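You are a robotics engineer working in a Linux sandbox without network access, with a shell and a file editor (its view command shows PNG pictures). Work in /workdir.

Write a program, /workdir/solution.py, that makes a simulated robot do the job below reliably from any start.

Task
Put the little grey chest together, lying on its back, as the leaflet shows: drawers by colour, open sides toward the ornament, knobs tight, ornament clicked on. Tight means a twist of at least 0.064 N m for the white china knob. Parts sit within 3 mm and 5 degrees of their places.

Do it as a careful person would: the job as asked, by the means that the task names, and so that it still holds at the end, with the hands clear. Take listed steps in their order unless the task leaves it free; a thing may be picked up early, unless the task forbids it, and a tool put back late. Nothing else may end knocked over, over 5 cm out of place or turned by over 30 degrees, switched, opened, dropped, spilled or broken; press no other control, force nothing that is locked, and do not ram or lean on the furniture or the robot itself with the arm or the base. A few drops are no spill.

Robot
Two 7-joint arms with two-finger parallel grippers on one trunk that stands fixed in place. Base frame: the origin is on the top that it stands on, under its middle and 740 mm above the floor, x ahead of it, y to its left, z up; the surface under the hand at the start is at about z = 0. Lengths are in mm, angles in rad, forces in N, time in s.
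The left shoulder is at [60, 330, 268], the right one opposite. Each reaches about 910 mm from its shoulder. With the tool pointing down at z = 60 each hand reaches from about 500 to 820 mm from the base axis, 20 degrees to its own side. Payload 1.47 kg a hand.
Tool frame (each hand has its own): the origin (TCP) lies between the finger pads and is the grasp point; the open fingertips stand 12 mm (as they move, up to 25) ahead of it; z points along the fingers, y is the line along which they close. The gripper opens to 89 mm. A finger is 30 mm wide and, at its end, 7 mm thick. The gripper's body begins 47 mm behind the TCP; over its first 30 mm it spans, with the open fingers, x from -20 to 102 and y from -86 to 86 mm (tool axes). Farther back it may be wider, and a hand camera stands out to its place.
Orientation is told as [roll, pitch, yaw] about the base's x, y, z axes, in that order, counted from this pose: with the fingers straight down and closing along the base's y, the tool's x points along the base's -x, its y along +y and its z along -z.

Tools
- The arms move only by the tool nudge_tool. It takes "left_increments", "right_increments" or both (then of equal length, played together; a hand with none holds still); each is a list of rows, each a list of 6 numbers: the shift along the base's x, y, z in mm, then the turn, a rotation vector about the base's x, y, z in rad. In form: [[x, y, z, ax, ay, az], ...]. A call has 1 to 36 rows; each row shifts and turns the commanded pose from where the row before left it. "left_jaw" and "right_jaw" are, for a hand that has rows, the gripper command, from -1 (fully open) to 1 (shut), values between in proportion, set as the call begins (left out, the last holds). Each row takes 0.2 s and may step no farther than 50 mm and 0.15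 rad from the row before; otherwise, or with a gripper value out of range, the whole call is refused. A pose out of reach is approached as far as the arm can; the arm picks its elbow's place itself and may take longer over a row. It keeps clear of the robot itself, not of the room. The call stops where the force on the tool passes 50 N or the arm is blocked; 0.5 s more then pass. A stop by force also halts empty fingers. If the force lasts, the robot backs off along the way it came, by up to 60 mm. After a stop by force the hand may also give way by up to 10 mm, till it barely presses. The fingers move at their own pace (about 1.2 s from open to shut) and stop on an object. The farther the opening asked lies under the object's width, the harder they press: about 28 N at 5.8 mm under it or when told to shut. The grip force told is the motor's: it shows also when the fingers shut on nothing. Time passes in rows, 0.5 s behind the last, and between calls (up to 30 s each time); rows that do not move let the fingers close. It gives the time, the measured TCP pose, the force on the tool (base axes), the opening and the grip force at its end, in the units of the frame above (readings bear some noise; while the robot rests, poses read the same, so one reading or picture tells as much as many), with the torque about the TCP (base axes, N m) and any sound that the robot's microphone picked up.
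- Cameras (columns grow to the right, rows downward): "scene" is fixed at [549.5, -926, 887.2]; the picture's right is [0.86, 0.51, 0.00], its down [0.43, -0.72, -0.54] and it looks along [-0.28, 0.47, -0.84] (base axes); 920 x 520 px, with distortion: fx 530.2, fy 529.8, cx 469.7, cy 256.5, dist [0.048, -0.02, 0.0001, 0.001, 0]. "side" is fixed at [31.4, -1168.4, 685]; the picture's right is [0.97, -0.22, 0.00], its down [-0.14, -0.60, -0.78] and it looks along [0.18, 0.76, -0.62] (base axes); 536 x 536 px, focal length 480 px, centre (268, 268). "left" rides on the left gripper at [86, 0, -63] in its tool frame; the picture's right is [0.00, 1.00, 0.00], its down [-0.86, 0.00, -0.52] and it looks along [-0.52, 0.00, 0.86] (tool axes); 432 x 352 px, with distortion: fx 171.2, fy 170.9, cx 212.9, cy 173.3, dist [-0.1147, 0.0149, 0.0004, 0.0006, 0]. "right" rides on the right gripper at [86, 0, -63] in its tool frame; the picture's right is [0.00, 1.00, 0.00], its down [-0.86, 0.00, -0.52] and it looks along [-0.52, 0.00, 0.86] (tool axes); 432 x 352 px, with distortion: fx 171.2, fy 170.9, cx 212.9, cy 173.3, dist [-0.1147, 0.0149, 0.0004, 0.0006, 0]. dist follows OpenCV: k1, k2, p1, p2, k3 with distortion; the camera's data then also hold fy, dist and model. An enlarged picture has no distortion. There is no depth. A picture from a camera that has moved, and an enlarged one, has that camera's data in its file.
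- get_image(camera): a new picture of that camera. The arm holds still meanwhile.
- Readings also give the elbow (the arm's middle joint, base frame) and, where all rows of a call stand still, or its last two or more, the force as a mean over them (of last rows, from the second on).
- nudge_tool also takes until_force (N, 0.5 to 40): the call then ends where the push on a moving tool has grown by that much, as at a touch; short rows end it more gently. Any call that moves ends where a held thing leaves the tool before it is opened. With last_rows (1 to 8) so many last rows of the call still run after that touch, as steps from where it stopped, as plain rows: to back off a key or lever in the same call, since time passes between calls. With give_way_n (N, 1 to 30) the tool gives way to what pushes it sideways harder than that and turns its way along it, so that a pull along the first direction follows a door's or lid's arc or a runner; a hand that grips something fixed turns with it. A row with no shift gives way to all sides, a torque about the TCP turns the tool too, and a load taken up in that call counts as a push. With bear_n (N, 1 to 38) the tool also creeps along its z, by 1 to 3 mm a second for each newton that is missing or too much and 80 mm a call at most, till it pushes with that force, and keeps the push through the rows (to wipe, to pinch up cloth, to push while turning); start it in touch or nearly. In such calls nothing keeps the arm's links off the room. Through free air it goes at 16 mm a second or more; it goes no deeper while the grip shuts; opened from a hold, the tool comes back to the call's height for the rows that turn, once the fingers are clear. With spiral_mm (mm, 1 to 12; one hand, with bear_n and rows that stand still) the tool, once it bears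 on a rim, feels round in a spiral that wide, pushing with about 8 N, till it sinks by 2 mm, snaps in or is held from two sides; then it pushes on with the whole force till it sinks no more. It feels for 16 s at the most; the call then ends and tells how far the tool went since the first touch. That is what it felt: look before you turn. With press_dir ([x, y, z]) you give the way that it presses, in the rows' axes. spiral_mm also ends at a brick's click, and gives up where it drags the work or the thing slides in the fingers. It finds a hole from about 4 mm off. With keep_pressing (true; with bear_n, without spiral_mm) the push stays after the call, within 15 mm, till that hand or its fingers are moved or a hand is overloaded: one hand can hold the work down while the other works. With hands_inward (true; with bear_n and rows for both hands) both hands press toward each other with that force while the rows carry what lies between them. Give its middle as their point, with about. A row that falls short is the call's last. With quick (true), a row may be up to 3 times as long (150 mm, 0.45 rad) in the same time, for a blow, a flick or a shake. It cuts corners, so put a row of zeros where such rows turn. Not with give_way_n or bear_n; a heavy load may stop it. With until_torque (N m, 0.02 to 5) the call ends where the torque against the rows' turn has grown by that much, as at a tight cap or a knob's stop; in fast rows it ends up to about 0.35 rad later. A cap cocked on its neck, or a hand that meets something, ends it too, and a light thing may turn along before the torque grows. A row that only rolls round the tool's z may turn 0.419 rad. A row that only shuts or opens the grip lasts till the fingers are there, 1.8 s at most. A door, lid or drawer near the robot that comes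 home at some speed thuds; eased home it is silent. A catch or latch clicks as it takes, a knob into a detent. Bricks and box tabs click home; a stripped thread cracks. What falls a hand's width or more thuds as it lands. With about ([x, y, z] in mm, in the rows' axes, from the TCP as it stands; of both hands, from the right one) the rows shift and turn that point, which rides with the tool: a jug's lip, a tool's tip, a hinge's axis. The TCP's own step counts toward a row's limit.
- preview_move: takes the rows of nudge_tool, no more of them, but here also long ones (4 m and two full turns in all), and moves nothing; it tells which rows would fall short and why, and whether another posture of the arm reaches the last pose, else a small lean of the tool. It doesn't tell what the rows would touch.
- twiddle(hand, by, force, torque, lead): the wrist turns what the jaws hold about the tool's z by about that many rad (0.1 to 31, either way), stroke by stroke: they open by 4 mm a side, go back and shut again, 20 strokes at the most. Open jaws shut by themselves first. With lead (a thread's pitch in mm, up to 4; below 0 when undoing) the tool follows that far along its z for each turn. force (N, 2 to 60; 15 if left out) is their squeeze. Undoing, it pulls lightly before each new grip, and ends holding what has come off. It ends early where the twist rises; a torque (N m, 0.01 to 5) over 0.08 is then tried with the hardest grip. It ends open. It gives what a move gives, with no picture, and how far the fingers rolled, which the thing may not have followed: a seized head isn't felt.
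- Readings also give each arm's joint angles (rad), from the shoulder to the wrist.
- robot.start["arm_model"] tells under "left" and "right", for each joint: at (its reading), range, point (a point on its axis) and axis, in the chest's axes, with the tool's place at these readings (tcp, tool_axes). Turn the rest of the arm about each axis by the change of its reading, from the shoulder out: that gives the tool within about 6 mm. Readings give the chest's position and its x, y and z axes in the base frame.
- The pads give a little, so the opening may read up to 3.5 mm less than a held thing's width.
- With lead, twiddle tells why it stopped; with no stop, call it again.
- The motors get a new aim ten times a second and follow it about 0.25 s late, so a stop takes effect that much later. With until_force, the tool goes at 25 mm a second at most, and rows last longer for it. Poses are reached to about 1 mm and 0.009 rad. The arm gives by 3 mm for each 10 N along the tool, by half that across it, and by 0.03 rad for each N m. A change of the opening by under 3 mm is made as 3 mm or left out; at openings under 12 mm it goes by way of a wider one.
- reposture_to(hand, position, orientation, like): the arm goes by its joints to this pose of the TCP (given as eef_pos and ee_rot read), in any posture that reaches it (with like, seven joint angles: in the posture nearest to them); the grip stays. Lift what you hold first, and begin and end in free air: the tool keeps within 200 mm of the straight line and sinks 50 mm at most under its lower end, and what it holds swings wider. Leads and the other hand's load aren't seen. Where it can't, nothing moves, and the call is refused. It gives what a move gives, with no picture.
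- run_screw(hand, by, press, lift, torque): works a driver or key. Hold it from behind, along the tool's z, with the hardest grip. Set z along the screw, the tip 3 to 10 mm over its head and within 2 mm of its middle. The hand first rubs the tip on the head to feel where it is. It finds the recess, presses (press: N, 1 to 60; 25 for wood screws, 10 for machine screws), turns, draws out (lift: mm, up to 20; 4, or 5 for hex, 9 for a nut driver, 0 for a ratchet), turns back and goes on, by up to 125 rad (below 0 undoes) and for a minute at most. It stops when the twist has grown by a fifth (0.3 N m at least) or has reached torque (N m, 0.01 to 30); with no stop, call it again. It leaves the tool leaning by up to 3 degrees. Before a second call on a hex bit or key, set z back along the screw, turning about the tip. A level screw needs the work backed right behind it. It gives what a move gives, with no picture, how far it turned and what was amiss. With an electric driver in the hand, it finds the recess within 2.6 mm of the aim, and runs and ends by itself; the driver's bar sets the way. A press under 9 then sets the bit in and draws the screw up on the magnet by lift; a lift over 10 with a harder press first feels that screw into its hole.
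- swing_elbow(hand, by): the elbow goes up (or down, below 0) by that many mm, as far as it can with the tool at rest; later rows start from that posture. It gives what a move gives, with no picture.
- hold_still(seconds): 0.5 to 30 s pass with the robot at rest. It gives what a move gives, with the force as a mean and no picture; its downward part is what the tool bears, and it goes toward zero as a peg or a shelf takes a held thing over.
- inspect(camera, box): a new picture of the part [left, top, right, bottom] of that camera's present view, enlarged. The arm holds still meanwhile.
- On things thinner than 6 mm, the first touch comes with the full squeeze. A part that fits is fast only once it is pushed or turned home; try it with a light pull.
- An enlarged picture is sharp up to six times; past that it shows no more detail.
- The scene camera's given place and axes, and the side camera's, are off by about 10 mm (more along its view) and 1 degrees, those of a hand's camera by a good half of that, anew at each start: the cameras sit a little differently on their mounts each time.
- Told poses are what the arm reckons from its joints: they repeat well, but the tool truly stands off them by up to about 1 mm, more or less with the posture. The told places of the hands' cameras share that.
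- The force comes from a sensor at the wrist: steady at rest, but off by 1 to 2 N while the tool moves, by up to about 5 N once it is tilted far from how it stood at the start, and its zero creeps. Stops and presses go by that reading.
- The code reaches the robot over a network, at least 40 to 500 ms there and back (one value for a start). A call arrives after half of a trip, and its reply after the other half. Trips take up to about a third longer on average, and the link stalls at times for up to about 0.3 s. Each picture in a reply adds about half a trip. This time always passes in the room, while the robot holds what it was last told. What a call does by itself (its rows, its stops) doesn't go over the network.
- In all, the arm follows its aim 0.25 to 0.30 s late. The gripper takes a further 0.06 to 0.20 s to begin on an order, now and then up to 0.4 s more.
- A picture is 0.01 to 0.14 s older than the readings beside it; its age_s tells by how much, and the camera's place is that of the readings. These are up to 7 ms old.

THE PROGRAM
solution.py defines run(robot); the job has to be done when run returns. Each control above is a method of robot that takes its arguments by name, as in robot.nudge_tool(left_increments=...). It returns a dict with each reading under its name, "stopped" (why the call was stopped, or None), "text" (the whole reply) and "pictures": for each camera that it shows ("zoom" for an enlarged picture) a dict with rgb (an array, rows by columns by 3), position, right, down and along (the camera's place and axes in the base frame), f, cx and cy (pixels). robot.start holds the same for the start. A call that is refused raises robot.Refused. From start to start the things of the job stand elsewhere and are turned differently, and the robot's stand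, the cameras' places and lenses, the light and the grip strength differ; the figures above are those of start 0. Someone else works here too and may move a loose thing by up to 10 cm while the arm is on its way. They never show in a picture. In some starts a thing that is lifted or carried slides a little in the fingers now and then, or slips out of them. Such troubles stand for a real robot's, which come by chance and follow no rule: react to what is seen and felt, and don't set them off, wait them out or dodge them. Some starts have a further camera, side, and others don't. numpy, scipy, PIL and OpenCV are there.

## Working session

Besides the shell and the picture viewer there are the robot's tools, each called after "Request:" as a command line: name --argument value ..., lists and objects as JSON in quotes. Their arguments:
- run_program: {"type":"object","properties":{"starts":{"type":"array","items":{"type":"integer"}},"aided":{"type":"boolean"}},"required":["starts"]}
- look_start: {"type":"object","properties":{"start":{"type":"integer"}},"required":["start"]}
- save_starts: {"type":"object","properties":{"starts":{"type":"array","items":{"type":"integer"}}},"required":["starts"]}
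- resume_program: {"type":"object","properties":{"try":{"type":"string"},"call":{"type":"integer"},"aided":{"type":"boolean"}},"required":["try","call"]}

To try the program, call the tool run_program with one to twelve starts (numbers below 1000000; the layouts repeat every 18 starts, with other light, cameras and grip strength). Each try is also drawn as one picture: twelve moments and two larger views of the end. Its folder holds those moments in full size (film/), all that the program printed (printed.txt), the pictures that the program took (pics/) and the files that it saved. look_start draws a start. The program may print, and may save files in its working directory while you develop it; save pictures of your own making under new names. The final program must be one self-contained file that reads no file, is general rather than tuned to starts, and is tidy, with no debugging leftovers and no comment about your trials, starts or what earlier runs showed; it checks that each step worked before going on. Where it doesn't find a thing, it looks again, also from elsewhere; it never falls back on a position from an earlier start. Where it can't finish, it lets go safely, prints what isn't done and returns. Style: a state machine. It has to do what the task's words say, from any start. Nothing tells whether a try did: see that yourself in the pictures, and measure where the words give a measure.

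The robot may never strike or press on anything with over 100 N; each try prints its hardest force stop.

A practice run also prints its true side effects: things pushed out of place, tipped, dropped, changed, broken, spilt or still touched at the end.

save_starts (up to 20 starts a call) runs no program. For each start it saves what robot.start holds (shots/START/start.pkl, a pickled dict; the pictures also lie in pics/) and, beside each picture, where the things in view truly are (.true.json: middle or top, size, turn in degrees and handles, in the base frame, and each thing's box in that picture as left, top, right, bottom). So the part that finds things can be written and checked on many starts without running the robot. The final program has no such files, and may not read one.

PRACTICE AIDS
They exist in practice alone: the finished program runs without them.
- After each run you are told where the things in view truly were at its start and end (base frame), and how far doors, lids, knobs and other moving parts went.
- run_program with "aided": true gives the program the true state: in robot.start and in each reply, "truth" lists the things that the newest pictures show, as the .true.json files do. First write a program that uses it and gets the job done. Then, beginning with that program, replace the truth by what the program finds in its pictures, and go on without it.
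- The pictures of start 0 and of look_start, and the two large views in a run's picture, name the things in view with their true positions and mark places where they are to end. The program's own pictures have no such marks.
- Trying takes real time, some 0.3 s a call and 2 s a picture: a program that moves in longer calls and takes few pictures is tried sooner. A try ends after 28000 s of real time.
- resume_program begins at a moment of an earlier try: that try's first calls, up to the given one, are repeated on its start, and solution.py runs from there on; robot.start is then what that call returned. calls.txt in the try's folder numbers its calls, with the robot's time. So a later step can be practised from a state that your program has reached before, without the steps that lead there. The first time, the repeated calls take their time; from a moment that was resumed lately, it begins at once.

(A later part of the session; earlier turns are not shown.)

```bash
cd /workdir && cat src/20_arm.py src/25_room.py
```

```text
# ---------------------------------------------------------------- the arms

class Setback(Exception):
    """A step did not work out; the message tells what was seen or felt."""


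class Blocked(Setback):
    """An arm did not get where it was sent."""


class Lost(Setback):
    """A part is not where it was thought to be."""


class ChestLost(Setback):
    """The chest is not where it was thought to be."""


def fingertips_ahead(width):
    """How far the fingertips stand ahead of the TCP; the fingers swing on 55 mm links."""
    return math.sqrt(55 ** 2 - (width / 2 - 8.9) ** 2) - 29.44


def hand_balls(width):
    """Balls (x, y, z, radius) in the tool frame that fill the hand and its camera."""
    tip, half = fingertips_ahead(width), width / 2
    balls = [(86, 0, -69, 22), (62, 0, -98, 16), (0, 0, -78, 34), (0, 0, -115, 50), (0, 0, -170, 48)]
    for side in (-1, 1):
        for x in (-11.5, 0, 11.5):
            balls += [(x, side * (half + 3.5), tip - back, 3.5) for back in (3.5, 10)]
            balls += [(x * 0.8, side * (half + 5.5), tip - back, 5.5) for back in (19, 28)]
        balls += [(x, side * (half + 9), tip - 42, 10) for x in (-6, 6)]
        balls += [(0, side * (half + 14), tip - 58, 17), (0, side * (half / 2 + 42), -68, 21)]
    return np.array(balls)


def carried(pose, balls):
    return np.c_[put(pose, balls[:, :3]), balls[:, 3]]


def between(start, end, count, radius):
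    return np.c_[np.linspace(start, end, count), np.full(count, radius)]


class Arm:
    """One arm: its readings, its kinematics and its plain moves."""

    # The forearm's roll picks the posture; rolled over, the hand gets close to its own base.
    ROLLS = (0.0, 0.3, -0.3, 2.65, -2.65, 0.9, -0.9, 1.6, -1.6)

    def __init__(self, robot, name):
        self.robot, self.name, self.reply = robot, name, robot.start
        model = robot.start["arm_model"][name]
        trunk = frame(robot.start["chest position"], np.array(robot.start["chest axes"]).T)
        self.rest = np.array(model["at"], float)
        self.low, self.high = np.array(model["range"], float).T
        self.points = put(trunk, model["point"])
        self.axes = np.array(model["axis"], float) @ trunk[:3, :3].T
        self.axes /= np.linalg.norm(self.axes, axis=1, keepdims=True)
        self.tool = trunk @ frame(model["tcp"], Rotation.from_matrix(np.array(model["tool_axes"]).T).as_matrix())
        self.base = self.points[0] * [1, 1, 0]
        self.side = np.sign(self.base[1])
        self.column = between(self.base + 20 * Z, self.points[0], 7, 52)
        self.aim = self.pose        # where the tool would stand if its joints did not stick
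        self.mount = np.eye(4)      # how its camera truly sits against the told pose
        self.view = None            # its camera's last whole picture
        self.load = None            # the part in its fingers
        self.held = None            # that part's pose in the tool frame
        self.gripped = 0.0          # the opening on that part
        self.way_in = None          # the Reach by which it came down to the bench

    def reading(self, what):
        return np.array(self.reply[f"{self.name}_{what}"], float)

    @property
    def pose(self):
        rotation = Rotation.from_euler("xyz", self.reading("ee_rot")).as_matrix()
        return frame(self.reading("eef_pos"), rotation * [-1, 1, -1])

    @property
    def joints(self):
        return self.reading("joint angles")

    @property
    def width(self):
        return float(self.reading("width"))

    def forward(self, joints):
        """The tool's pose and each joint's point and axis at these joint angles."""
        rotation, place, points, axes = np.eye(3), np.zeros(3), [], []
        for point, axis, angle in zip(self.points, self.axes, joints - self.rest):
            points.append(rotation @ point + place)
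            axes.append(rotation @ axis)
            rotation = rotation @ turn(axis * angle)
            place = points[-1] - rotation @ point
        return frame(place, rotation) @ self.tool, np.array(points), np.array(axes)

    def within_range(self, joints):
        return (joints > self.low + 0.03).all() and (joints < self.high - 0.03).all() and joints[3] > 0.35

    def solve(self, goal, roll, seed=None):
        """Joint angles for a tool pose with this roll of the forearm, or None."""
        fresh = seed is None
        if fresh:
            out = bearing(goal[:3, 3] - 150 * goal[:3, 2] - self.base) * self.axes[0, 2]
            swivel = -0.9 * np.sign(roll)
            rolled_over = (out - swivel, -0.4, swivel, 2.6, roll, -0.7, 0)
            seed = np.array(rolled_over if abs(roll) > 2 else (out, -0.1, 0, 2.0, roll, 1.0, 0), float)
            pose, _, axes = self.forward(seed)
            seed[6] += difference(goal, pose)[3:] @ axes[6]
        joints, free = np.array(seed), [0, 1, 2, 3, 5, 6]
        for _ in range(30):
            pose, points, axes = self.forward(joints)
            error = difference(goal, pose) * [1, 1, 1, 300, 300, 300]
            if norm(error) < 0.3:
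                joints[[0, 2, 6]] = wrap(joints[[0, 2, 6]]) if fresh else joints[[0, 2, 6]]
                return joints if self.within_range(joints) and abs(joints[2]) < 1.9 else None
            slope = np.hstack([np.cross(axes, pose[:3, 3] - points), axes * 300])[free]
            step = np.linalg.solve(slope @ slope.T + 25 * np.eye(6), slope @ error)
            joints[free] += step / max(1, 2 * abs(step).max())
        return None

    def links(self, joints):
        """Nine balls round the shoulder and the upper arm, then those round the forearm and the wrist."""
        pose, points, axes = self.forward(joints)
        up = 70 * unit(points[2] - points[1])
        return np.vstack([between(cheek, cheek + up, 2, 68) for cheek in points[1] + np.outer((-40, 40), axes[1])]
                         + [between(points[1], points[2], 5, 70), between(points[3], points[4], 6, 65),
                            between(points[5], pose[:3, 3] - 235 * pose[:3, 2], 2, 52)])

    def body(self):
        """Balls round all of the arm as it stands, but for its camera and the slit that it sees through."""
        hand = hand_balls(max(self.width, 20))[2:]
        return np.vstack([self.column, self.links(self.joints), carried(self.pose, hand)])

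    def load_balls(self):
        """Balls in the tool frame that fill what the fingers hold."""
        return carried(self.held, self.load.kind.shape.balls()) if self.load else np.zeros((0, 4))

    def call(self, control, expected=None, **arguments):
        """Calls one of the robot's controls and makes sure that the fingers still have their load."""
        self.reply = getattr(self.robot, control)(**arguments)
        if expected is None or self.reply["stopped"] or apart(expected, self.pose, 100) > 3:
            self.aim = self.pose
        else:
            self.aim = changed(expected, difference(self.pose, expected) * [0.4, 0.4, 0.4, 0.2, 0.2, 0.2])
        if self.load and self.width < self.gripped - 2.5:
            part, self.load = self.load, None
            part.pose = self.pose @ self.held
            raise Lost(f"the {part.name} left the fingers")
        return self.reply

    def rows(self, rows, opening=None, **options):
        """Plays rows of increments; an opening in mm, if given, is set as they begin."""
        options[f"{self.name}_increments"] = np.asarray(rows, float).tolist()
        if opening is not None:
            options[f"{self.name}_jaw"] = float(np.clip(1 - opening / 44.4, -1, 1))
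        return self.call("nudge_tool", changed(self.aim, np.sum(rows, axis=0)), **options)

    def step(self, change, pace=25.0, **options):
        """Shifts and turns the tool in even rows of at most `pace` mm; tells whether it went all the way."""
        count = math.ceil(max(norm(change[:3]) / pace, norm(change[3:]) / 0.12, 1))
        for first in range(0, count, 36):
            if self.rows([change / count] * min(count - first, 36), **options)["stopped"]:
                return False
        return True

    def move(self, goal, pace=25.0, **options):
        return self.step(difference(goal, self.aim), pace, **options)

    def sink_to(self, height, pace, **options):
        return self.step(np.r_[0, 0, height - self.aim[2, 3], 0, 0, 0], pace, **options)

    def go(self, goal, pace=25.0, **options):
        """A straight move that has to get there."""
        if not self.move(goal, pace, **options) or apart(goal, self.pose, 100) > 6:
            raise Blocked(f"the {self.name} hand fell short: {self.reply['stopped'] or 'out of reach'}")

    def settle(self, goal, points, within):
        """Sends the tool to a pose again and again, till these points on it stand right as seen from above."""
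        for _ in range(5):
            self.move(goal, 4)
            if np.linalg.norm((put(self.pose, points) - put(goal, points))[:, :2], axis=1).max() < within:
                return

    def set_opening(self, opening):
        self.rows([np.zeros(6)], opening)

    def legs(self, start, end):
        """Postures on the way to `end`, so close that between them the tool keeps near the straight line."""
        path = np.array([self.forward(joints)[0][:3, 3] for joints in np.linspace(start, end, 9)])
        astray = np.linalg.norm(path - np.linspace(path[0], path[-1], 9), axis=1).max()
        if astray < 170 and path[:, 2].min() > path[[0, -1], 2].min() - 35:
            return [end]
        return self.legs(start, (start + end) / 2) + self.legs((start + end) / 2, end)

    def reposture(self, end, last_pose=None, halvings=3):
        """Goes by the joints to a posture; `last_pose` is the tool's exact pose there, if that matters."""
        for joints in self.legs(self.joints, end):
            goal = last_pose if joints is end and last_pose is not None else self.forward(joints)[0]
            angles = Rotation.from_matrix(goal[:3, :3] * [-1, 1, -1]).as_euler("xyz")
            try:
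                self.call("reposture_to", goal, hand=self.name, position=goal[:3, 3].tolist(),
                          orientation=angles.tolist(), like=joints.tolist())
            except self.robot.Refused:
                note("   refused", halvings, self.joints.round(2), joints.round(2))  #DEV
                if not halvings:
                    raise
                self.reposture((self.joints + joints) / 2, None, halvings - 1)
                self.reposture(joints, goal, halvings - 1)
            if apart(goal, self.pose, 100) > 10:
                raise Blocked(f"the {self.name} arm stopped on its way: {self.reply['stopped']}")


# ---------------------------------------------------------------- room to move

TRAVEL = 240.0      # the TCP's height for crossing the bench
STAND_OFF = 85.0    # from this far back along the tool a thing is looked at and approached
BERTH = 20.0        # with less between its own parts, the robot may refuse a move

# Boxes as (pose, low, high): the walls, and the foot, plate and pole of the robot's mast.
FIXTURES = [(np.eye(4), (650, -2000, 0), (900, 2000, 2000)), (np.eye(4), (-2000, 900, 0), (2000, 1200, 2000)),
            (np.eye(4), (-46, -46, 0), (46, 46, 85)), (np.eye(4), (-120, -31, 83), (66, 31, 106)),
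            (frame((0, 0, 100), turn(Y * -0.2)), (-18, -18, 0), (18, 18, 900))]


def leaflet_gap(balls):
    """How far balls are from the strip along the wall where leaflets lean back on their stands."""
    return (np.maximum((470 - balls[:, 0]) * 0.87 + balls[:, 2] * 0.5, balls[:, 2] - 280) - balls[:, 3]).min()


def ball_gap(balls, others):
    apart = np.linalg.norm(balls[:, None, :3] - others[None, :, :3], axis=2)
    return (apart - balls[:, None, 3] - others[None, :, 3]).min()


@dataclass
class Reach:
    """An arm's way down to a pose: high above the bench, then just short of the pose, then at it."""
    arm: Arm
    joints: np.ndarray      # the posture at `high`
    high: np.ndarray
    near: np.ndarray
    goal: np.ndarray
    merit: float


class Room:
    """What one arm has to keep clear of: the fixtures, these (shape, pose) things, itself and the other arm."""

    def __init__(self, arm, other, other_joints, things):
        self.arm, self.bases = arm, (arm.base, other.base)
        self.columns = np.vstack([arm.column, other.column]) + [0, 0, 0, 23]
        self.other = np.vstack([other.column, other.links(other_joints),
                                carried(other.forward(other_joints)[0], hand_balls(89))])
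        boxes = FIXTURES + [(pose, *box) for shape, pose in things for box in shape.boxes]
        self.frames = np.array([inverse(pose) for pose, _, _ in boxes])
        self.low, self.high = (np.array([box[k] for box in boxes], float)[:, None] for k in (1, 2))

    def gap(self, balls):
        local = balls[:, :3] @ self.frames[:, :3, :3].transpose(0, 2, 1) + self.frames[:, None, :3, 3]
        out = np.maximum(self.low - local, local - self.high)
        away = np.linalg.norm(np.maximum(out, 0), axis=2) + np.minimum(out.max(axis=2), 0)
        return (away - balls[:, 3]).min()

    def posture_gaps(self, joints, hand):
        """The gaps between the arm's links and things, the hand and its own arm, and the two arms."""
        links = self.arm.links(joints)
        return (min(self.gap(links), (links[:, 2] - links[:, 3]).min()),
                min(ball_gap(hand, np.vstack([self.columns, links[:9]])), 250 * (3.1 - joints[3])),
                ball_gap(np.vstack([hand, links]), self.other))

    def overhead(self, pose):
        """The pose brought up to the height for crossing, and out from the arms' bases and the mast."""
        place = pose[:3, 3] * [1, 1, 0]
        for base, least in ((self.bases[0], 210), (self.bases[1], 240), (np.zeros(3), 130)):
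            place = base + unit(place - base) * max(norm(place - base), least)
        return frame(place + Z * max(pose[2, 3], TRAVEL), pose[:3, :3])

    def reach(self, goal, opening, beyond, rolls):
        """The way down to a pose and on through the poses `beyond` it, or None if there is none."""
        near = goal @ frame((0, 0, -STAND_OFF))
        high = self.overhead(near)
        poses = [high, frame((high + near)[:3, 3] / 2, goal[:3, :3]), near,
                 goal @ frame((0, 0, -55)), goal @ frame((0, 0, -25)), goal, *beyond]
        if max(norm(pose[:3, 3] - 220 * pose[:3, 2] - self.arm.points[1]) for pose in poses) > 800:
            return None
        hands = [carried(pose, hand_balls(opening)) for pose in poses]
        swept = np.vstack(hands)
        gap = self.gap(swept)
        if gap < 2 or (swept[:, 2] - swept[:, 3]).min() < 0.5 or ball_gap(swept, self.columns) < 0:
            return None
        for roll in rolls:
            postures, berth = [], BERTH
            for pose, hand in zip(poses, hands):
                joints = self.arm.solve(pose, roll, postures[-1] if postures else None)
                gaps = [-1] if joints is None else self.posture_gaps(joints, hand)
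                if min(gaps) < 0:
                    break
                postures.append(joints)
                berth = min(berth, *gaps)
            else:
                stretch = max(0.0, 1.1 - min(joints[3] for joints in postures))
                merit = (min(gap, 22) + 0.4 * min(leaflet_gap(swept), 15) + 1.5 * (berth - BERTH)
                         - 5 * abs(roll) - 25 * stretch)
                return Reach(self.arm, postures[0], high, near, goal, merit)
        return None

    def gaps(self, joints, balls):
        """In a posture for crossing: the gap to anything solid, and that to the leaflets' strip."""
        hand = carried(self.arm.forward(joints)[0], balls)
        links, own, other = self.posture_gaps(joints, hand)
        lowest = (hand[:, 2] - hand[:, 3]).min()
        return np.array([min(self.gap(hand), links, own - BERTH, other - 2 * BERTH, lowest - 90), leaflet_gap(hand)])

    def drawn_in(self, joints):
        """A posture like this one with the hand higher and at an easy distance from its base."""
        pose = self.arm.forward(joints)[0]
        out = (pose[:3, 3] - self.arm.base) * [1, 1, 0]
        place = self.arm.base + unit(out) * np.clip(norm(out), 250, 330) + Z * 340
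        return self.arm.solve(frame(place, pose[:3, :3]), joints[4], joints)

    def ways(self, end, balls):
        """Lists of postures that take the arm, with these balls round its hand, safely to a posture."""
        start = self.arm.joints
        first, last = self.drawn_in(start), self.drawn_in(end)
        least = np.minimum(np.minimum(self.gaps(start, balls), self.gaps(end, balls)) - 8, 12)
        chance = np.random.default_rng(0)
        detours = ([(start + end) / 2 + chance.normal(0, 0.25 + k / 500, 7)] for k in range(300))
        for way in itertools.chain([[], [first], [last], [first, last]], detours):
            if all(joints is not None and self.arm.within_range(joints) for joints in way):
                postures = [joints for a, b in zip([start] + way, way + [end])
                            for joints in np.linspace(a, b, 2 + int(abs(b - a).max() / 0.12))]
                if all((self.gaps(joints, balls) > least).all() for joints in chance.permutation(postures)):
                    yield way + [end]
```

```bash
cd /workdir && cat src/30_view.py src/32_find.py src/35_fit.py
```

```text
# ---------------------------------------------------------------- pictures

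class View:
    """One picture of a hand camera; `mount` corrects the camera's told pose."""

    def __init__(self, picture, mount, robot_balls):
        axes = Rotation.from_matrix(np.array([picture["right"], picture["down"], picture["along"]]).T)
        self.told, self.mount = frame(picture["position"], axes.as_matrix()), mount
        self.focal = np.array([picture["f"], picture.get("fy", picture["f"])], float)
        self.centre = np.array([picture["cx"], picture["cy"]], float)
        self.lens = np.array(picture["dist"] if picture.get("dist") is not None else np.zeros(5), float)
        self.image = cv2.GaussianBlur(np.asarray(picture["rgb"], np.float32), (0, 0), 0.7)
        self.size = np.array(self.image.shape[1::-1])
        self.gradients = [cv2.Scharr(self.image, cv2.CV_32F, dx, 1 - dx, scale=1 / 32) for dx in (1, 0)]
        self.grain = max(1.0, 1.3 * float(np.median(np.linalg.norm(self.gradients[0], axis=2))))
        self.range = self.range_to(robot_balls)

    @property
    def pose(self):
        return self.told @ self.mount

    def pixels(self, points, pose=None):
        """Where points fall in the picture; those behind the camera fall far outside."""
        local = put(inverse(self.pose if pose is None else pose), points)
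        ideal = local[..., :2] / np.maximum(local[..., 2:], 1e-3)
        squared = np.minimum((ideal ** 2).sum(axis=-1, keepdims=True), 5)
        k1, k2, p1, p2, _ = self.lens
        a, b = np.clip(ideal[..., :1], -3, 3), np.clip(ideal[..., 1:], -3, 3)
        skew = np.concatenate([2 * p1 * a * b + p2 * (squared + 2 * a * a),
                               p1 * (squared + 2 * b * b) + 2 * p2 * a * b], axis=-1)
        bent = ideal * (1 + k1 * squared + k2 * squared ** 2) + skew
        return np.clip(bent * self.focal + self.centre, -9e3, 9e3)

    def rays(self, pixels):
        matrix = np.array([[self.focal[0], 0, self.centre[0]], [0, self.focal[1], self.centre[1]], [0, 0, 1]])
        ideal = cv2.undistortPoints(np.asarray(pixels, float).reshape(-1, 1, 2), matrix, self.lens)[:, 0]
        return unit(np.c_[ideal, np.ones(len(ideal))]) @ self.pose[:3, :3].T

    def range_to(self, balls):
        """For every fourth pixel, how far the view is free of the robot."""
        grid = np.stack(np.meshgrid(np.arange(0, self.size[0], 4), np.arange(0, self.size[1], 4)), axis=-1)
        rays, to_balls = self.rays(grid + 1.5), balls[:, :3] - self.pose[:3, 3]
        ahead = rays @ to_balls.T
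        hit = (ahead > balls[:, 3]) & ((to_balls ** 2).sum(axis=1) - ahead ** 2 < (balls[:, 3] + 1) ** 2)
        return np.where(hit, ahead - balls[:, 3] / 2, 1e4).min(axis=1).reshape(grid.shape[:2])

    def sees(self, points, border=2):
        pixels = self.pixels(points)
        inside = ((pixels >= border) & (pixels <= self.size - 1 - border)).all(axis=-1)
        column, row = np.moveaxis(np.clip(pixels, 0, self.size - 1).astype(int) // 4, -1, 0)
        return inside & (np.linalg.norm(points - self.pose[:3, 3], axis=-1) < self.range[row, column])

    def sample(self, pixels, image=None, method=cv2.INTER_LINEAR):
        return cv2.remap(self.image if image is None else image, np.asarray(pixels, np.float32), None, method,
                         borderMode=cv2.BORDER_REPLICATE)


# ---------------------------------------------------------------- finding things from above

TABLE = np.array([[-80.0, -1000.0], [640.0, 860.0]])


def ramp(values, low, high):
    return np.clip((values - low) / (high - low), 0, 1)


def table_tone(view):
    """The logarithm of the table's colour in a view."""
    pixels = np.stack(np.meshgrid(np.arange(4, view.size[0], 8), np.arange(4, view.size[1], 8)), axis=-1)
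    rays, eye = view.rays(pixels), view.pose[:3, 3]
    places = eye + rays * (eye[2] / np.maximum(-rays[:, 2:], 0.05))
    on_table = view.sees(places) & (places[:, 0] > TABLE[0, 0]) & (places[:, 0] < 480) & (rays[:, 2] < -0.5)
    tones = np.log(view.sample(pixels).reshape(-1, 3)[on_table if on_table.sum() > 50 else slice(None)] + 3)
    apart = tones[:, None] - tones[::5]
    alike = (np.ptp(apart, axis=2) < 0.06) & (abs(apart[..., 1]) < 0.2)
    plain = np.exp(-np.ptp(tones[::5], axis=1) / 0.4) * np.exp(2 * tones[::5, 1])
    return np.median(tones[alike[:, np.argmax(alike.sum(axis=0) * plain)]], axis=0)


def likeness(tones, colour):
    """How much each pixel, given against the table's colour, looks like the named colour."""
    red, blue, light = tones[..., 0] - tones[..., 1], tones[..., 2] - tones[..., 1], tones.mean(axis=-1)
    if colour == "table":
        return ramp(-np.hypot(red, blue + 0.02), -0.14, -0.08) * ramp(light, -0.75, -0.55) * ramp(-light, -0.3, -0.2)
    if colour == "grey":
        return np.exp(-((red + 0.03) ** 2 + (blue - 0.12) ** 2) / 0.025) * ramp(-light, 0.15, 0.35)
    if colour == "white":
        around = cv2.medianBlur(np.clip(light * 100 + 128, 0, 255).astype(np.uint8), 31) / 100 - 1.28
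        return ramp(light - np.maximum(around, -0.5), 0.03, 0.22) * ramp(-np.hypot(red - 0.02, blue - 0.02), -0.16, -0.08)
    wanted = complex(*COLOURS[colour])
    ratio = (red + 1j * blue) / wanted
    return np.exp(-(np.angle(ratio) / 0.3) ** 2) * ramp(abs(ratio), 0.4, 0.7)


def edge_field(image, faint):
    """Each pixel's edge as a vector of twice its angle, of length 1 where the edge is clear."""
    gx, gy = (cv2.Scharr(image, cv2.CV_32F, dx, 1 - dx, scale=1 / 32).reshape(*image.shape[:2], -1) for dx in (1, 0))
    total = (gx * gx + gy * gy).sum(axis=2) + faint ** 2
    return np.array([(gx * gx - gy * gy).sum(axis=2) / total, 2 * (gx * gy).sum(axis=2) / total])


class Plan:
    """The views laid over each other on a level plane, where whatever lies in that plane is sharp."""

    def __init__(self, views, height, region=TABLE, cell=2.0):
        self.cell, self.origin = cell, region[0]
        xs, ys = (np.arange(low, high, cell) for low, high in region.T)
        self.places = np.stack(np.meshgrid(xs, ys, [height]), axis=-1)[:, :, 0]
        self.layers = []
        for view in views:
            to_eye = view.pose[:3, 3] - self.places
            away = np.linalg.norm(to_eye, axis=2)
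            weight = view.sees(self.places) * (np.maximum(to_eye[..., 2], 0) / away) ** 2 * (300 / away) ** 2
            if weight.max() > 0.01:
                tones = np.log(view.sample(view.pixels(self.places)) + 3) - table_tone(view)
                self.layers.append((tones.astype(np.float32), weight.astype(np.float32)))
        self.weight = sum(weight for _, weight in self.layers) + np.full(self.places.shape[:2], 0.005, np.float32)
        self.edges = self.mean(lambda tones: edge_field(tones, 0.012 * cell)) + np.zeros((2, 1, 1), np.float32)

    def mean(self, measure):
        return sum(measure(tones) * weight for tones, weight in self.layers) / self.weight

    def stencil(self, shape, pose):
        """The shape's top, seen from above in this pose."""
        pieces = [put(pose, piece) for piece in shape.pieces()]
        half = int((max(np.linalg.norm(piece[:, :2], axis=1).max() for piece in pieces) + 14) / self.cell)
        fine = np.zeros((8 * half + 4, 8 * half + 4), np.uint8)
        for piece in pieces:
            if piece[:, 2].max() > self.places[0, 0, 2] - 9:
                corners = np.rint((piece[:, :2] / self.cell + half) * 4 + 1.5).astype(np.int32)
                cv2.fillConvexPoly(fine, cv2.convexHull(corners), 255)
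        return cv2.resize(fine, None, fx=0.25, fy=0.25, interpolation=cv2.INTER_AREA).astype(np.float32) / 255

    def match(self, shape, rest, colour, yaws, count):
        """The best places for a shape that lies as in `rest`, as (score, pose), the best first."""
        coloured = np.float32(self.mean(lambda tones: likeness(tones, colour)))
        best, best_yaw = np.full(coloured.shape, -1.0), np.zeros(coloured.shape)
        for yaw in yaws:
            top = self.stencil(shape, flat(0, 0, 0, yaw) @ rest)
            away = ndimage.distance_transform_edt(~ndimage.binary_fill_holes(ndimage.binary_closing(top > 0.3)))
            ring = np.float32((away * self.cell > 3) & (away * self.cell < 13))
            lines = edge_field(cv2.GaussianBlur(top, (0, 0), 0.8), 0.15)
            score = cv2.filter2D(coloured, -1, top / top.sum() - 0.7 * ring / ring.sum())
            outline_score = sum(cv2.filter2D(np.float32(seen), -1, wanted / np.hypot(*lines).sum())
                                for seen, wanted in zip(self.edges, lines))
            score = np.sqrt(np.maximum(score, 0) * np.maximum(outline_score, 0))
            best_yaw[score > best], best = yaw, np.maximum(score, best)
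        peaks = np.argwhere((best == ndimage.maximum_filter(best, int(30 / self.cell))) & (best > 0.1))
        peaks = sorted(map(tuple, peaks), key=lambda at: -best[at])[:count]
        return [(best[at], flat(*self.places[at][:2], 0, best_yaw[at]) @ rest) for at in peaks]


# ---------------------------------------------------------------- fitting a shape to its edges

STANDING = np.array([7, 7, 1.5, 0.004, 0.004, 0.14])    # how far off a standing thing's guessed pose may be
MOUNT_SLACK = np.array([6, 6, 12, 0.015, 0.015, 0.015])
POSE_SLACK = np.array([0.3, 0.3, 0.3, 0.001, 0.001, 0.001])


def hidden(points, eye, shape):
    """Which points, given in a shape's frame, the shape hides from the eye."""
    if not len(shape.lines):
        steps = points[:, None] + np.arange(2.0, 30)[:, None] * unit(eye - points)[:, None]
        head = shape.rounds[0][::72]
        reach = np.interp(steps[..., 2], head[:, 2], head[:, 0] - 0.3, left=-1, right=-1)
        return (np.hypot(steps[..., 0], steps[..., 1]) < reach).any(axis=1)
    ray = np.where(abs(eye - points) < 1e-9, 1e-9, eye - points)
    covered = np.zeros(len(points), bool)
    for low, high in shape.boxes:
        one, other = (low + 0.2 - points) / ray, (high - 0.2 - points) / ray
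        enters, leaves = np.minimum(one, other).max(axis=1), np.maximum(one, other).min(axis=1)
        covered |= (leaves > np.maximum(enters, 0)) & (enters < 1)
    return covered


def spread_along(path, pixels, least):
    """Points along a path, five pixels apart in the picture."""
    run = np.r_[0, np.cumsum(np.linalg.norm(np.diff(pixels, axis=0), axis=1))]
    count = int(np.clip(run[-1] / 5, least, 250)) if run[-1] > 4 else 0
    marks = (np.arange(count) + 0.5) * run[-1] / max(count, 1)
    return np.stack([np.interp(marks, run, values) for values in path.T], axis=1)


def outline(view, camera, shape, pose, others):
    """Points on a shape's visible edges, in its frame, and the edges' directions there."""
    eye = put(inverse(pose), camera[:3, 3])
    points, tangents = [], []
    paths = np.linspace(shape.lines[:, 0], shape.lines[:, 1], 9, axis=1)
    for path, pixels in zip(paths, view.pixels(put(pose, paths), camera)):
        points.append(spread_along(path, pixels, 3))
        tangents.append(np.tile(unit(path[-1] - path[0]), (len(points[-1]), 1)))
    for body in shape.rounds:
        pixels = view.pixels(put(pose, body), camera).astype(np.float32)
        loop = cv2.convexHull(pixels, returnPoints=False).ravel()
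        loop = np.r_[loop, loop[0]]
        points.append(spread_along(body[loop], pixels[loop], 10))
        tangents.append(unit(np.roll(points[-1], -1, axis=0) - np.roll(points[-1], 1, axis=0)))
    points, tangents = np.vstack(points), np.vstack(tangents)
    places = put(pose, points)
    seen = view.sees(places, 5) & ~hidden(points, eye, shape)
    for other, other_pose in others:
        back = inverse(other_pose)
        seen &= ~hidden(put(back, places), put(back, camera[:3, 3]), other)
    return points[seen], tangents[seen]


class Edges:
    """A shape's edges as one view should show them, and how they move with each small change."""

    def __init__(self, view, camera, shape, pose, others, hinge):
        self.view = view
        points, tangents = outline(view, camera, shape, pose, others)
        places = put(pose, points)
        self.pixels = view.pixels(places, camera)
        slopes = np.stack([view.pixels(places + 0.01 * axis, camera) - self.pixels for axis in np.eye(3)], axis=2) * 100
        self.along = unit(np.einsum("nij,nj->ni", slopes, tangents @ pose[:3, :3].T))
        self.across = self.along[:, ::-1] * [-1, 1]
        pull = np.einsum("ni,nij->nj", self.across, slopes)
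        self.scale = np.linalg.norm(pull, axis=1)
        self.by_pose, self.by_camera = self.slope(places, pull, hinge), -self.slope(places, pull, camera)

    def slope(self, places, pull, axes):
        """Pixels for each mm along and rad about these axes; a slope too faint to be trusted is left out."""
        local = pull @ axes[:3, :3]
        local[abs(local) < 0.12 * self.scale[:, None]] = 0
        return np.hstack([local, np.cross(put(inverse(axes), places), local)])

    def strength(self, offsets):
        """The picture's contrast across each edge, at these offsets in pixels from it."""
        line = self.pixels[:, None] + self.across[:, None] * offsets[..., None]
        change = 0
        for aside in (-1.5, 0, 1.5):
            at = line + aside * self.along[:, None]
            for axis, gradient in enumerate(self.view.gradients):
                change = change + self.view.sample(at, gradient, cv2.INTER_CUBIC) * self.across[:, axis, None, None]
        return np.linalg.norm(change, axis=2) / (3 * self.view.grain)

    def nearest(self, reach):
        """The offset of the likeliest true edge within so many mm, and how clear that edge is."""
        span = np.maximum(reach * self.scale, 2.0)[:, None]
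        steps = np.linspace(-1, 1, 25)
        contrast = self.strength(span * steps)
        peaks = (contrast[:, 1:-1] > contrast[:, :-2]) & (contrast[:, 1:-1] >= contrast[:, 2:])
        merit = np.sqrt(contrast[:, 1:-1]) * peaks * np.exp(-1.5 * steps[1:-1] ** 2)
        best, each = merit.argmax(axis=1) + 1, np.arange(len(contrast))
        before, at, after = (contrast[each, best + k] for k in (-1, 0, 1))
        fraction = np.clip(0.5 * (before - after) / np.minimum(before - 2 * at + after, -1e-9), -1, 1)
        return span[:, 0] * (steps[best] + fraction / 12), np.clip(at / 2 - 0.5, 0, 1) * (merit.max(axis=1) > 0)


def twist(change):
    return frame(change[:3], turn(change[3:]))


def best_shift(all_edges, slack, size):
    """Tries a grid of shifts and turns in the three loosest directions and returns the best one."""
    extent = slack * [1, 1, 1, size, size, size]
    loose = [i for i in np.argsort(-extent)[:3] if extent[i] > 2]
    grid = np.zeros((15 ** len(loose), 6))
    grid[:, loose] = np.array(list(itertools.product(np.linspace(-1.4, 1.4, 15), repeat=len(loose)))) * slack[loose]
    reach, merit = 2.5 * extent.max(), np.zeros(len(grid))
    for edges in all_edges:
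        contrast = edges.strength(edges.scale[:, None] * np.linspace(-reach, reach, 121))
        peaks = (contrast >= ndimage.maximum_filter1d(contrast, 3, axis=1)) * np.clip(contrast / 4 - 0.25, 0, 1)
        peaks = np.minimum(ndimage.gaussian_filter1d(peaks, 3.5, axis=1) * 8.8, 1)
        some = np.arange(len(peaks))[::len(peaks) // 400 + 1]
        moved = grid @ (edges.by_pose[some] / edges.scale[some, None]).T
        merit += peaks[some, np.clip(np.rint(moved / reach * 60 + 60), 0, 120).astype(int)].sum(axis=1)
    return grid[np.argmax(merit * (1 - 0.01 * ((grid / slack) ** 2).sum(axis=1)))]


@dataclass
class Fit:
    pose: np.ndarray
    support: float = 0.0       # the share of the visible edges, upright and level alike, that the pictures bear out
    count: int = 0             # how many edge points were visible
    mount: np.ndarray = None

    @property
    def evidence(self):
        return (self.support - 0.45) * self.count


def fit(views, shape, guess, slack=STANDING, others=(), hinge=None, calibrate=False):
    """Moves a shape from a guess till its edges lie on those in the views.

    `slack` tells how far it may shift along and turn about the axes of `hinge`.
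    With `calibrate`, the mount of the views' camera is fitted too.
    """
    hinge = frame(put(guess, shape.middle)) if hinge is None else hinge
    held = inverse(hinge) @ guess
    spread = np.concatenate([slack] + ([MOUNT_SLACK] + [POSE_SLACK] * len(views) if calibrate else []))
    state, size = np.zeros(len(spread)), norm((shape.high - shape.low)[:2]) / 2

    def edges_now():
        moved, found = hinge @ twist(state[:6]), []
        for i, view in enumerate(views):
            camera = view.pose @ twist(state[6:12] + state[12 + 6 * i:18 + 6 * i]) if calibrate else view.pose
            edges = Edges(view, camera, shape, moved @ held, others, moved)
            edges.index = i
            found += [edges] if len(edges.pixels) >= 6 else []
        return found

    state[:6] = best_shift(edges_now(), slack, size) if not calibrate else 0
    result = Fit(guess)
    for reach in (12, 12, 4, 3, 2, 1.5, 1, 1) if calibrate else (2.5, 1.5, 1, 0.8):
        slopes, offsets, clear, noise, all_edges = [], [], [], [], edges_now()
        for edges in all_edges:
            slope = np.zeros((len(edges.pixels), len(state)))
            slope[:, :6] = edges.by_pose
            if calibrate:
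                slope[:, 6:12] = slope[:, 12 + 6 * edges.index:18 + 6 * edges.index] = edges.by_camera
            slopes.append(slope)
            if reach > 10:
                offsets.append(edges.by_pose @ best_shift([edges], STANDING * [1.3, 1.3, 1, 1, 1, 0.4], size))
                clear.append(np.ones(len(slope)))
            else:
                for found, value in zip((offsets, clear), edges.nearest(reach)):
                    found.append(value)
            noise.append(np.hypot(0.35, 0.12 * edges.scale))
        if not slopes:
            return Fit(guess)
        slope, offset, clear, noise = np.vstack(slopes), *map(np.concatenate, (offsets, clear, noise))
        borne = np.minimum(2 * clear, 1) * (abs(offset) < 2.5 * noise)
        upright = np.concatenate([abs(edges.across[:, 0]) > 0.7 for edges in all_edges])
        support = np.average(borne, weights=np.where(upright, (~upright).sum(), upright.sum()) + 3)
        step = np.zeros(len(state))
        for _ in range(6):
            weight = 0.2 * clear / noise ** 2 / (1 + ((offset - slope @ step) / (noise * (1 + reach))) ** 2) ** 2
            normal = slope.T @ (slope * weight[:, None]) + np.diag(spread ** -2.0)
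            step = np.linalg.solve(normal, slope.T @ (weight * offset) - state / spread ** 2)
        state += step
        result = Fit(hinge @ twist(state[:6]) @ held, support, len(borne))
    result.mount = views[0].mount @ twist(state[6:12]) if calibrate else None
    return result
```

```bash
cd /workdir && cat src/40_bench.py src/50_plan.py src/55_crew.py
```

```text
# ---------------------------------------------------------------- what is known of the bench

FIRM = STANDING * [0.15, 0.15, 0.5, 0.4, 0.4, 0.06]     # for a thing whose pose is nearly known


def region_round(pose, reach):
    return np.clip(pose[:2, 3] + [[-reach], [reach]], *TABLE)


def nearest_views(views, shape, pose, count=3):
    middle = put(pose, [shape.middle])
    showing = [view for view in views if view.sees(middle, 12)[0]]
    return sorted(showing, key=lambda view: norm(view.pose[:3, 3] - middle[0]))[:count]


class Bench:
    """Where the chest and its parts were last seen."""

    def __init__(self):
        self.chest = None
        self.parts = leaflet()
        self.free_spots = []

    def assembly(self, without=None):
        return joined([(CHEST, np.eye(4))] + [(part.kind.shape, part.seat) for part in self.parts
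                                              if part.seated and part is not without])

    def loose(self, without=None):
        return [(part.kind.shape, part.pose) for part in self.parts
                if not part.seated and part.pose is not None and part is not without]

    def things(self, without=None):
        return ([] if self.chest is None else [(self.assembly(without), self.chest)]) + self.loose(without)

    def find_chest(self, views, region=TABLE):
        """Looks for the chest in these views and tells whether it is there."""
        shape = self.assembly()
        found = Plan(views, RIM, region, 4).match(CHEST, np.eye(4), "grey", np.arange(0, math.tau, 0.08), 3)
        fits = [fit(nearest_views(views, shape, pose, 1), shape, pose, STANDING * [1.5, 1.5, 3, 1, 1, 0.5])
                for score, pose in found if score > 0.75 * found[0][0]]
        best = max(fits, key=lambda one: one.support, default=None)
        note("   chest", np.array([s for s, _ in found]), np.array([f.support for f in fits]))  #DEV
        if best and best.support > 0.5:
            self.chest = slid(np.eye(4), best.pose)
        return bool(best and best.support > 0.5)

    def taken(self, place, part):
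        """Whether a place lies within the outline of some other thing."""
        for shape, pose in self.things(part):
            local = put(inverse(pose), place)[:2]
            if (local > shape.low[:2] - 8).all() and (local < shape.high[:2] + 8).all():
                return True
        return False

    def best_fit(self, part, views, guess, slack=STANDING):
        """Fits a part near a guess, trying each way round that looks alike from above."""
        upright, middle = guess[2, 2] > 0.99, frame(put(guess, part.kind.shape.middle))
        count = (4 if part.kind is DRAWERS else 1) if upright else 2
        guesses = [middle @ flat(0, 0, 0, k * math.tau / count) @ inverse(middle) @ guess for k in range(count)]
        slack = slack if upright else np.maximum(slack, [0, 0, 1.5, 0.04, 0.04, 0])
        fits = [(fit(views, part.kind.shape, pose, slack, self.things(part)), pose) for pose in guesses]
        best, pose = max(fits, key=lambda one: one[0].evidence)
        best.pose = slid(pose, best.pose)
        return best

    def find(self, part, views, region, rests, plans=None):
        """Looks in these views for a loose part that lies in one of these ways, and tells whether it is there.

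        `plans` stores the views' plans by their height.
        """
        kind, shape, found, plans = part.kind, part.kind.shape, [], {} if plans is None else plans
        for rest in rests:
            top = round(put(rest, np.vstack(shape.pieces()[kind is DRAWERS:]))[:, 2].max() - 3 * (kind is KNOBS))
            plans[top] = plans.get(top) or Plan(views, top, region)
            yaws = [0] if kind is KNOBS and abs(rest[2, 2]) > 0.99 else np.arange(0, math.pi, 4 / shape.high[0])
            found += plans[top].match(shape, rest, part.colour, yaws, 14)
        found = [(score * ramp(-norm(pose[:3, 3] - self.chest[:3, 3]), -1500, -450), pose, put(pose, shape.middle))
                 for score, pose in found]
        found = sorted((one for one in found if one[0] > 0.4 and not self.taken(one[2], part)), key=lambda one: -one[0])
        while found:
            score, alike = found[0][0], [one for one in found if norm((one[2] - found[0][2])[:2]) < 28]
            found = [one for one in found if not any(one is other for other in alike)]
            fits = [self.best_fit(part, nearest_views(views, shape, pose), pose) for _, pose, _ in alike]
            best = max(fits, key=lambda one: one.evidence)
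            note("   find", part.name, [(round(a[0], 2), round(f.support, 2), f.count, f.pose[2, :3].round(1).tolist()) for a, f in zip(alike, fits)])  #DEV
            if best.support > max(0.3, 1.05 - score) and not self.taken(put(best.pose, shape.middle), part):
                part.pose = best.pose
                return True
        return False

    def map_free_spots(self, views):
        """Notes the places on the bench that are bare for a good way round."""
        plan = Plan(views, 0, np.array([[100.0, -700.0], [480.0, 700.0]]), 5)
        bare = ndimage.distance_transform_edt(plan.mean(lambda tones: likeness(tones, "table")) > 0.45) * plan.cell
        spots = plan.places[::6, ::6][bare[::6, ::6] > 35]
        self.free_spots = sorted(spots, key=lambda spot: norm(spot - [300, 0, 0]))


# ---------------------------------------------------------------- choosing an arm and a grip

LEANS = (0, 0.3, -0.3, 0.55, -0.55, 0.8, -0.8, -1.05)


def grips(pose, holds, leans=(0,)):
    """The ways to take a part that lies in this pose, as (hold, the tool's pose in the part's frame)."""
    for hold, side, lean in itertools.product(holds, (-math.pi / 2, math.pi / 2), leans):
        across = pose[:3, :3] @ hold.across
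        if abs(across[2]) < 0.15:
            pinch = pointing_down(put(pose, hold.centre), bearing(across) + side, lean)
            yield hold, inverse(pose) @ pinch @ frame(Z * (6 - fingertips_ahead(hold.width)))


def lean_of(pose):
    return math.acos(np.clip(-pose[2, 2], -1, 1))


def at_entry(part, seat, twin=0.0):
    """A part's pose as it first meets a seat."""
    return seat @ flat(0, 0, part.kind.entry - part.seat[2, 3], twin)


@dataclass
class Errand:
    """How a part is to be taken, and where it is then put: into its seat or aside on the bench."""
    hold: Hold
    grip: np.ndarray
    pick: Reach
    place: Reach = None
    twin: float = 0.0
    aside: np.ndarray = None

    @property
    def merit(self):
        """Room at both ends counts for it; turning the joints, above all rolling the forearm over, against."""
        return self.pick.merit + self.place.merit - abs(self.pick.joints - self.place.joints) @ [1, 1, 1, 1, 8, 1, 1]


class Planner:
    """Finds errands that the arms have room for."""

    def __init__(self, arms, bench):
        self.arms, self.bench = arms, bench
        self.parked = {arm: arm.solve(pointing_down(arm.base + 500 * heading(2.3 * arm.side) + 330 * Z,
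                                                    2.3 * arm.side), 0.0) for arm in arms}
        self.failed = []    # reaches that the arm could not follow

    def other(self, arm):
        return self.arms[arm is self.arms[0]]

    def room(self, arm, things):
        return Room(arm, self.other(arm), self.parked[self.other(arm)], things)

    def reach(self, room, goal, opening, beyond=(), like=0.0):
        """Like Room.reach, but with the forearm's roll near `like`, and not in a way that has failed before."""
        nearby = [old for old in self.failed if old.arm is room.arm and apart(old.goal, goal, 0) < 25
                  and norm(old.goal[:3, 2] - goal[:3, 2]) < 0.2]
        rolls = [roll for roll in Arm.ROLLS[:5 if goal[2, 2] < -0.99 else None]
                 if sum(1 + (apart(old.goal, goal, 100) < 40) for old in nearby if abs(old.joints[4] - roll) < 1) < 2]
        reach = room.reach(goal, opening, beyond, sorted(rolls, key=lambda roll: abs(roll - like) > 2))
        if reach:
            reach.merit -= 15 * len(nearby)
        return reach

    def to_seat(self, part, errand, known=None):
        """The errand with the best way on into the part's seat, or None; `known` stores the ways by their turn."""
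        arm, like, errands, known = errand.pick.arm, errand.pick.joints[4], [], {} if known is None else known
        for twin in part.kind.twins:
            goal = at_entry(part, self.bench.chest @ part.seat, twin) @ errand.grip
            key = round(math.degrees(yaw_of(goal))) % 360, round(like)
            if key not in known:
                beyond = [shifted(goal, Z * max(part.seat[2, 3] - part.kind.entry, -55))]
                beyond += [beyond[0] @ flat(0, 0, 0, roll) for roll in (0.6, 1.2, 1.8, 2.5) if part.kind is KNOBS]
                known[key] = self.reach(self.room(arm, self.bench.loose(part)), goal, errand.hold.opening, beyond, like)
            errands += [replace(errand, place=known[key], twin=twin, aside=None)] if known[key] else []
        return max(errands, default=None, key=lambda one: one.merit)

    def straight(self, part, pose):
        """The best errand that takes a part from this pose right into its seat, or None."""
        errands = []
        for arm in self.arms if pose[2, 2] > 0.99 else ():
            room, known = self.room(arm, self.bench.things(part)), {}
            for hold, grip in grips(pose, part.kind.holds):
                pick = self.reach(room, pose @ grip, hold.opening)
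                errands.append(pick and self.to_seat(part, Errand(hold, grip, pick), known))
        return max(filter(None, errands), default=None, key=lambda one: one.merit)

    def to_bench(self, part, errand, rest):
        """The errand with a way on to a free spot, where the part is to lie in this rest, or None."""
        room, shape = self.room(errand.pick.arm, self.bench.things(part)), part.kind.shape
        spots = [spot for spot in self.bench.free_spots if min(norm(spot - base) for base in room.bases) > 230
                 and room.gap(np.array([[*spot[:2], 30, 0]])) > 55]
        for spot in spots[:14]:
            errands = []
            for yaw in np.arange(8) * math.tau / 8:
                pose = flat(*spot, yaw) @ rest
                if room.gap(np.c_[put(pose, shape.corners), np.zeros(8)]) > 25:
                    place = self.reach(room, pose @ errand.grip, errand.hold.opening, like=errand.pick.joints[4])
                    errands += [replace(errand, place=place, aside=pose)] if place else []
            for best in sorted(errands, key=lambda one: -one.merit)[:2]:
                if rest[2, 2] < 0.99 or self.straight(part, best.aside):
                    return best
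        return None

    def by_way_of_bench(self, part):
        """The best errand that brings a part out into the open, and nearer to upright if it has toppled, or None."""
        kind, choices = part.kind, []
        turns = max(kind.rests, key=lambda rest: unit(rest[0]) @ part.pose[2, :3])[1]
        rests = [kind.shape.lying(up) for up, left in kind.rests if left == max(turns - 1, 0)]
        for arm in self.arms:
            room, itself = self.room(arm, self.bench.things(part)), self.room(arm, [(kind.shape, part.pose)])
            for (hold, deepest), rest in itertools.product(grips(part.pose, kind.holds + kind.spare_holds, LEANS), rests):
                if abs(rest[2, :3] @ hold.across) > 0.15 or lean_of(rest @ deepest) > 1.2:
                    continue
                for back in (0, 3, 5):
                    grip = deepest @ frame(-Z * back)
                    pick = self.reach(room, part.pose @ grip, hold.opening)
                    if pick and itself.gap(carried(pick.goal, hand_balls(hold.opening))) > 1:
                        cost = 8 * (lean_of(pick.goal) ** 2 + lean_of(rest @ grip) ** 2) + back
                        choices.append((pick.merit - cost - 8 * (hold in kind.spare_holds), Errand(hold, grip, pick), rest))
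                        break
        errands = (self.to_bench(part, *choice[1:]) for choice in sorted(choices, key=lambda one: -one[0])[:10])
        return next(filter(None, errands), None)

    def errand(self, part):
        errand = self.straight(part, part.pose)
        if not errand or errand.pick.merit < 5:
            detour = self.by_way_of_bench(part)
            if detour and (not errand or detour.pick.merit > errand.pick.merit + 15):
                errand = detour
        if not errand:
            self.failed.clear()
            raise Setback(f"no hand has room to take the {part.name} to its seat")
        return errand


# ---------------------------------------------------------------- looking and crossing

# From where a hand looks over its half of the bench: x, distance from the middle, side of its camera.
STATIONS = [(240, 580, math.pi), (380, 700, 0), (380, 380, 0), (380, 90, 0), (250, 130, math.pi)]


class Crew:
    """Both arms, with what they know of the bench: they take pictures and get about above it."""

    def __init__(self, robot):
        self.robot = robot
        self.arms = [Arm(robot, name) for name in ("left", "right")]
        self.bench = Bench()
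        self.planner = Planner(self.arms, self.bench)

    def robot_balls(self):
        return np.vstack([arm.body() for arm in self.arms])

    def look(self, arm, masked=()):
        """A picture of a hand's camera, in which the robot and these further balls are left out."""
        picture = self.robot.get_image(camera=arm.name)["pictures"][arm.name]
        arm.view = View(picture, arm.mount, np.vstack([self.robot_balls(), *masked]))
        return arm.view

    def look_closely(self, arm, points):
        """Enlarged pictures of the part of the last one that shows these points; two if it is tall."""
        size, views = arm.view.size, []
        pixels = np.clip(arm.view.pixels(points), 0, size)
        low, high = pixels.min(axis=0), pixels.max(axis=0)
        width, height = (high - low) / size
        count = 2 if height > max(0.5, 1.5 * width) else 1
        half = size / 2 * np.clip(max(width, height / count), 0.18, 0.8)
        for k in range(count):
            middle = np.clip(low + (high - low) * [0.5, (k + 0.5) / count], half, size - half)
            box = np.rint(np.r_[middle - half, middle + half]).astype(int).tolist()
            picture = self.robot.inspect(camera=arm.name, box=box)["pictures"]["zoom"]
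            views.append(View(picture, arm.mount, self.robot_balls()))
        return views

    def look_from(self, arm, pose):
        """A picture with the tool in this pose, or None if the arm has no room for that."""
        joints = next((joints for joints in (arm.solve(pose, roll) for roll in Arm.ROLLS[:3])
                       if joints is not None), None)
        room = self.planner.room(arm, self.bench.things(arm.load))
        if joints is None or (room.gaps(joints, hand_balls(89)) < 15).any():
            return None
        self.park(self.planner.other(arm))
        try:
            self.cross(arm, joints, pose)
        except Blocked:
            return None
        return self.look(arm, carried(arm.pose, arm.load_balls()))

    def look_round(self, arm, place, sides):
        """Pictures of a place from close above, with the camera on these sides of it as seen from the arm's base."""
        toward = bearing(place - arm.base)
        for side in toward + np.array(sides):
            poses = (shifted(pointing_down(place, side, lean) @ frame(-Z * 135),
                             25 * heading(side) - back * heading(toward) + 20 * Z * (back > 0))
                     for lean, back in itertools.product((0, 0.3), (0, 70, 140, 210)))
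            yield from itertools.islice(filter(None, (self.look_from(arm, pose) for pose in poses)), 1)

    def stations(self, arm):
        return [pointing_down((x, y * arm.side, 330), side) for x, y, side in STATIONS]

    def sweep(self, last):
        """Ever more pictures of the bench, beginning near a pose, each time with the region that they cover."""
        stations = sorted(((arm, pose) for arm in self.arms for pose in self.stations(arm)),
                          key=lambda station: norm(station[1][:3, 3] - last[:3, 3]))
        views = []
        for some, region in ((stations[:2], region_round(last, 260)), (stations[2:4], region_round(last, 400)),
                             (sorted(stations[4:], key=lambda station: station[1][1, 3]), TABLE)):
            views += filter(None, [self.look_from(*station) for station in some])
            yield views, region

    def rise(self, arm):
        """Takes a hand back up the way it came down."""
        reach = arm.way_in
        if reach:
            sunk = put(inverse(reach.near), arm.pose[:3, 3])[2]
            if sunk > 5:
                arm.move(shifted(arm.aim, -sunk * reach.near[:3, 2]), 14)
            if norm(reach.high[:3, 3] - arm.pose[:3, 3]) > 20:
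                arm.move(frame(reach.high[:3, 3], arm.aim[:3, :3]))
        arm.way_in = None

    def cross(self, arm, joints, goal=None):
        """Brings an arm to a posture high above the bench."""
        self.rise(arm)
        other = self.planner.other(arm)
        room = Room(arm, other, other.joints, self.bench.things(arm.load))
        balls = np.vstack([hand_balls(arm.width), arm.load_balls()])
        for passed in range(3):
            for way in itertools.islice(room.ways(joints, balls), passed, passed + 1):
                with suppress(self.robot.Refused):
                    for posture in way:
                        arm.reposture(posture, goal if posture is joints else None)
                    return
        raise Blocked(f"the {arm.name} arm finds no way across")

    def park(self, arm):
        if abs(arm.joints - self.planner.parked[arm]).max() > 0.3:
            self.cross(arm, self.planner.parked[arm])

    @contextmanager
    def following(self, reach):
        """Notes a reach as failed if the arm is blocked meanwhile."""
        try:
            yield
        except Blocked:
            self.planner.failed.append(reach)
            raise

    def come_near(self, reach):
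        """Brings a hand down to where it stands off from a pose."""
        arm = reach.arm
        self.park(self.planner.other(arm))
        with self.following(reach):
            self.cross(arm, reach.joints, reach.high)
            rows = [difference(b, a).tolist() for a, b in ((arm.aim, reach.near), (reach.near, reach.goal))]
            if self.robot.preview_move(**{f"{arm.name}_increments": rows}).get(f"{arm.name} hand would fall short"):
                raise Blocked(f"the {arm.name} arm cannot go down from this posture")
            arm.way_in = reach
            left = reach.high[:3, 3] - reach.near[:3, 3]
            if norm(left) > 70:
                arm.go(shifted(reach.near, 40 * unit(left)))
            if norm(left) > 15:
                arm.go(reach.near, 10, until_force=15)
```

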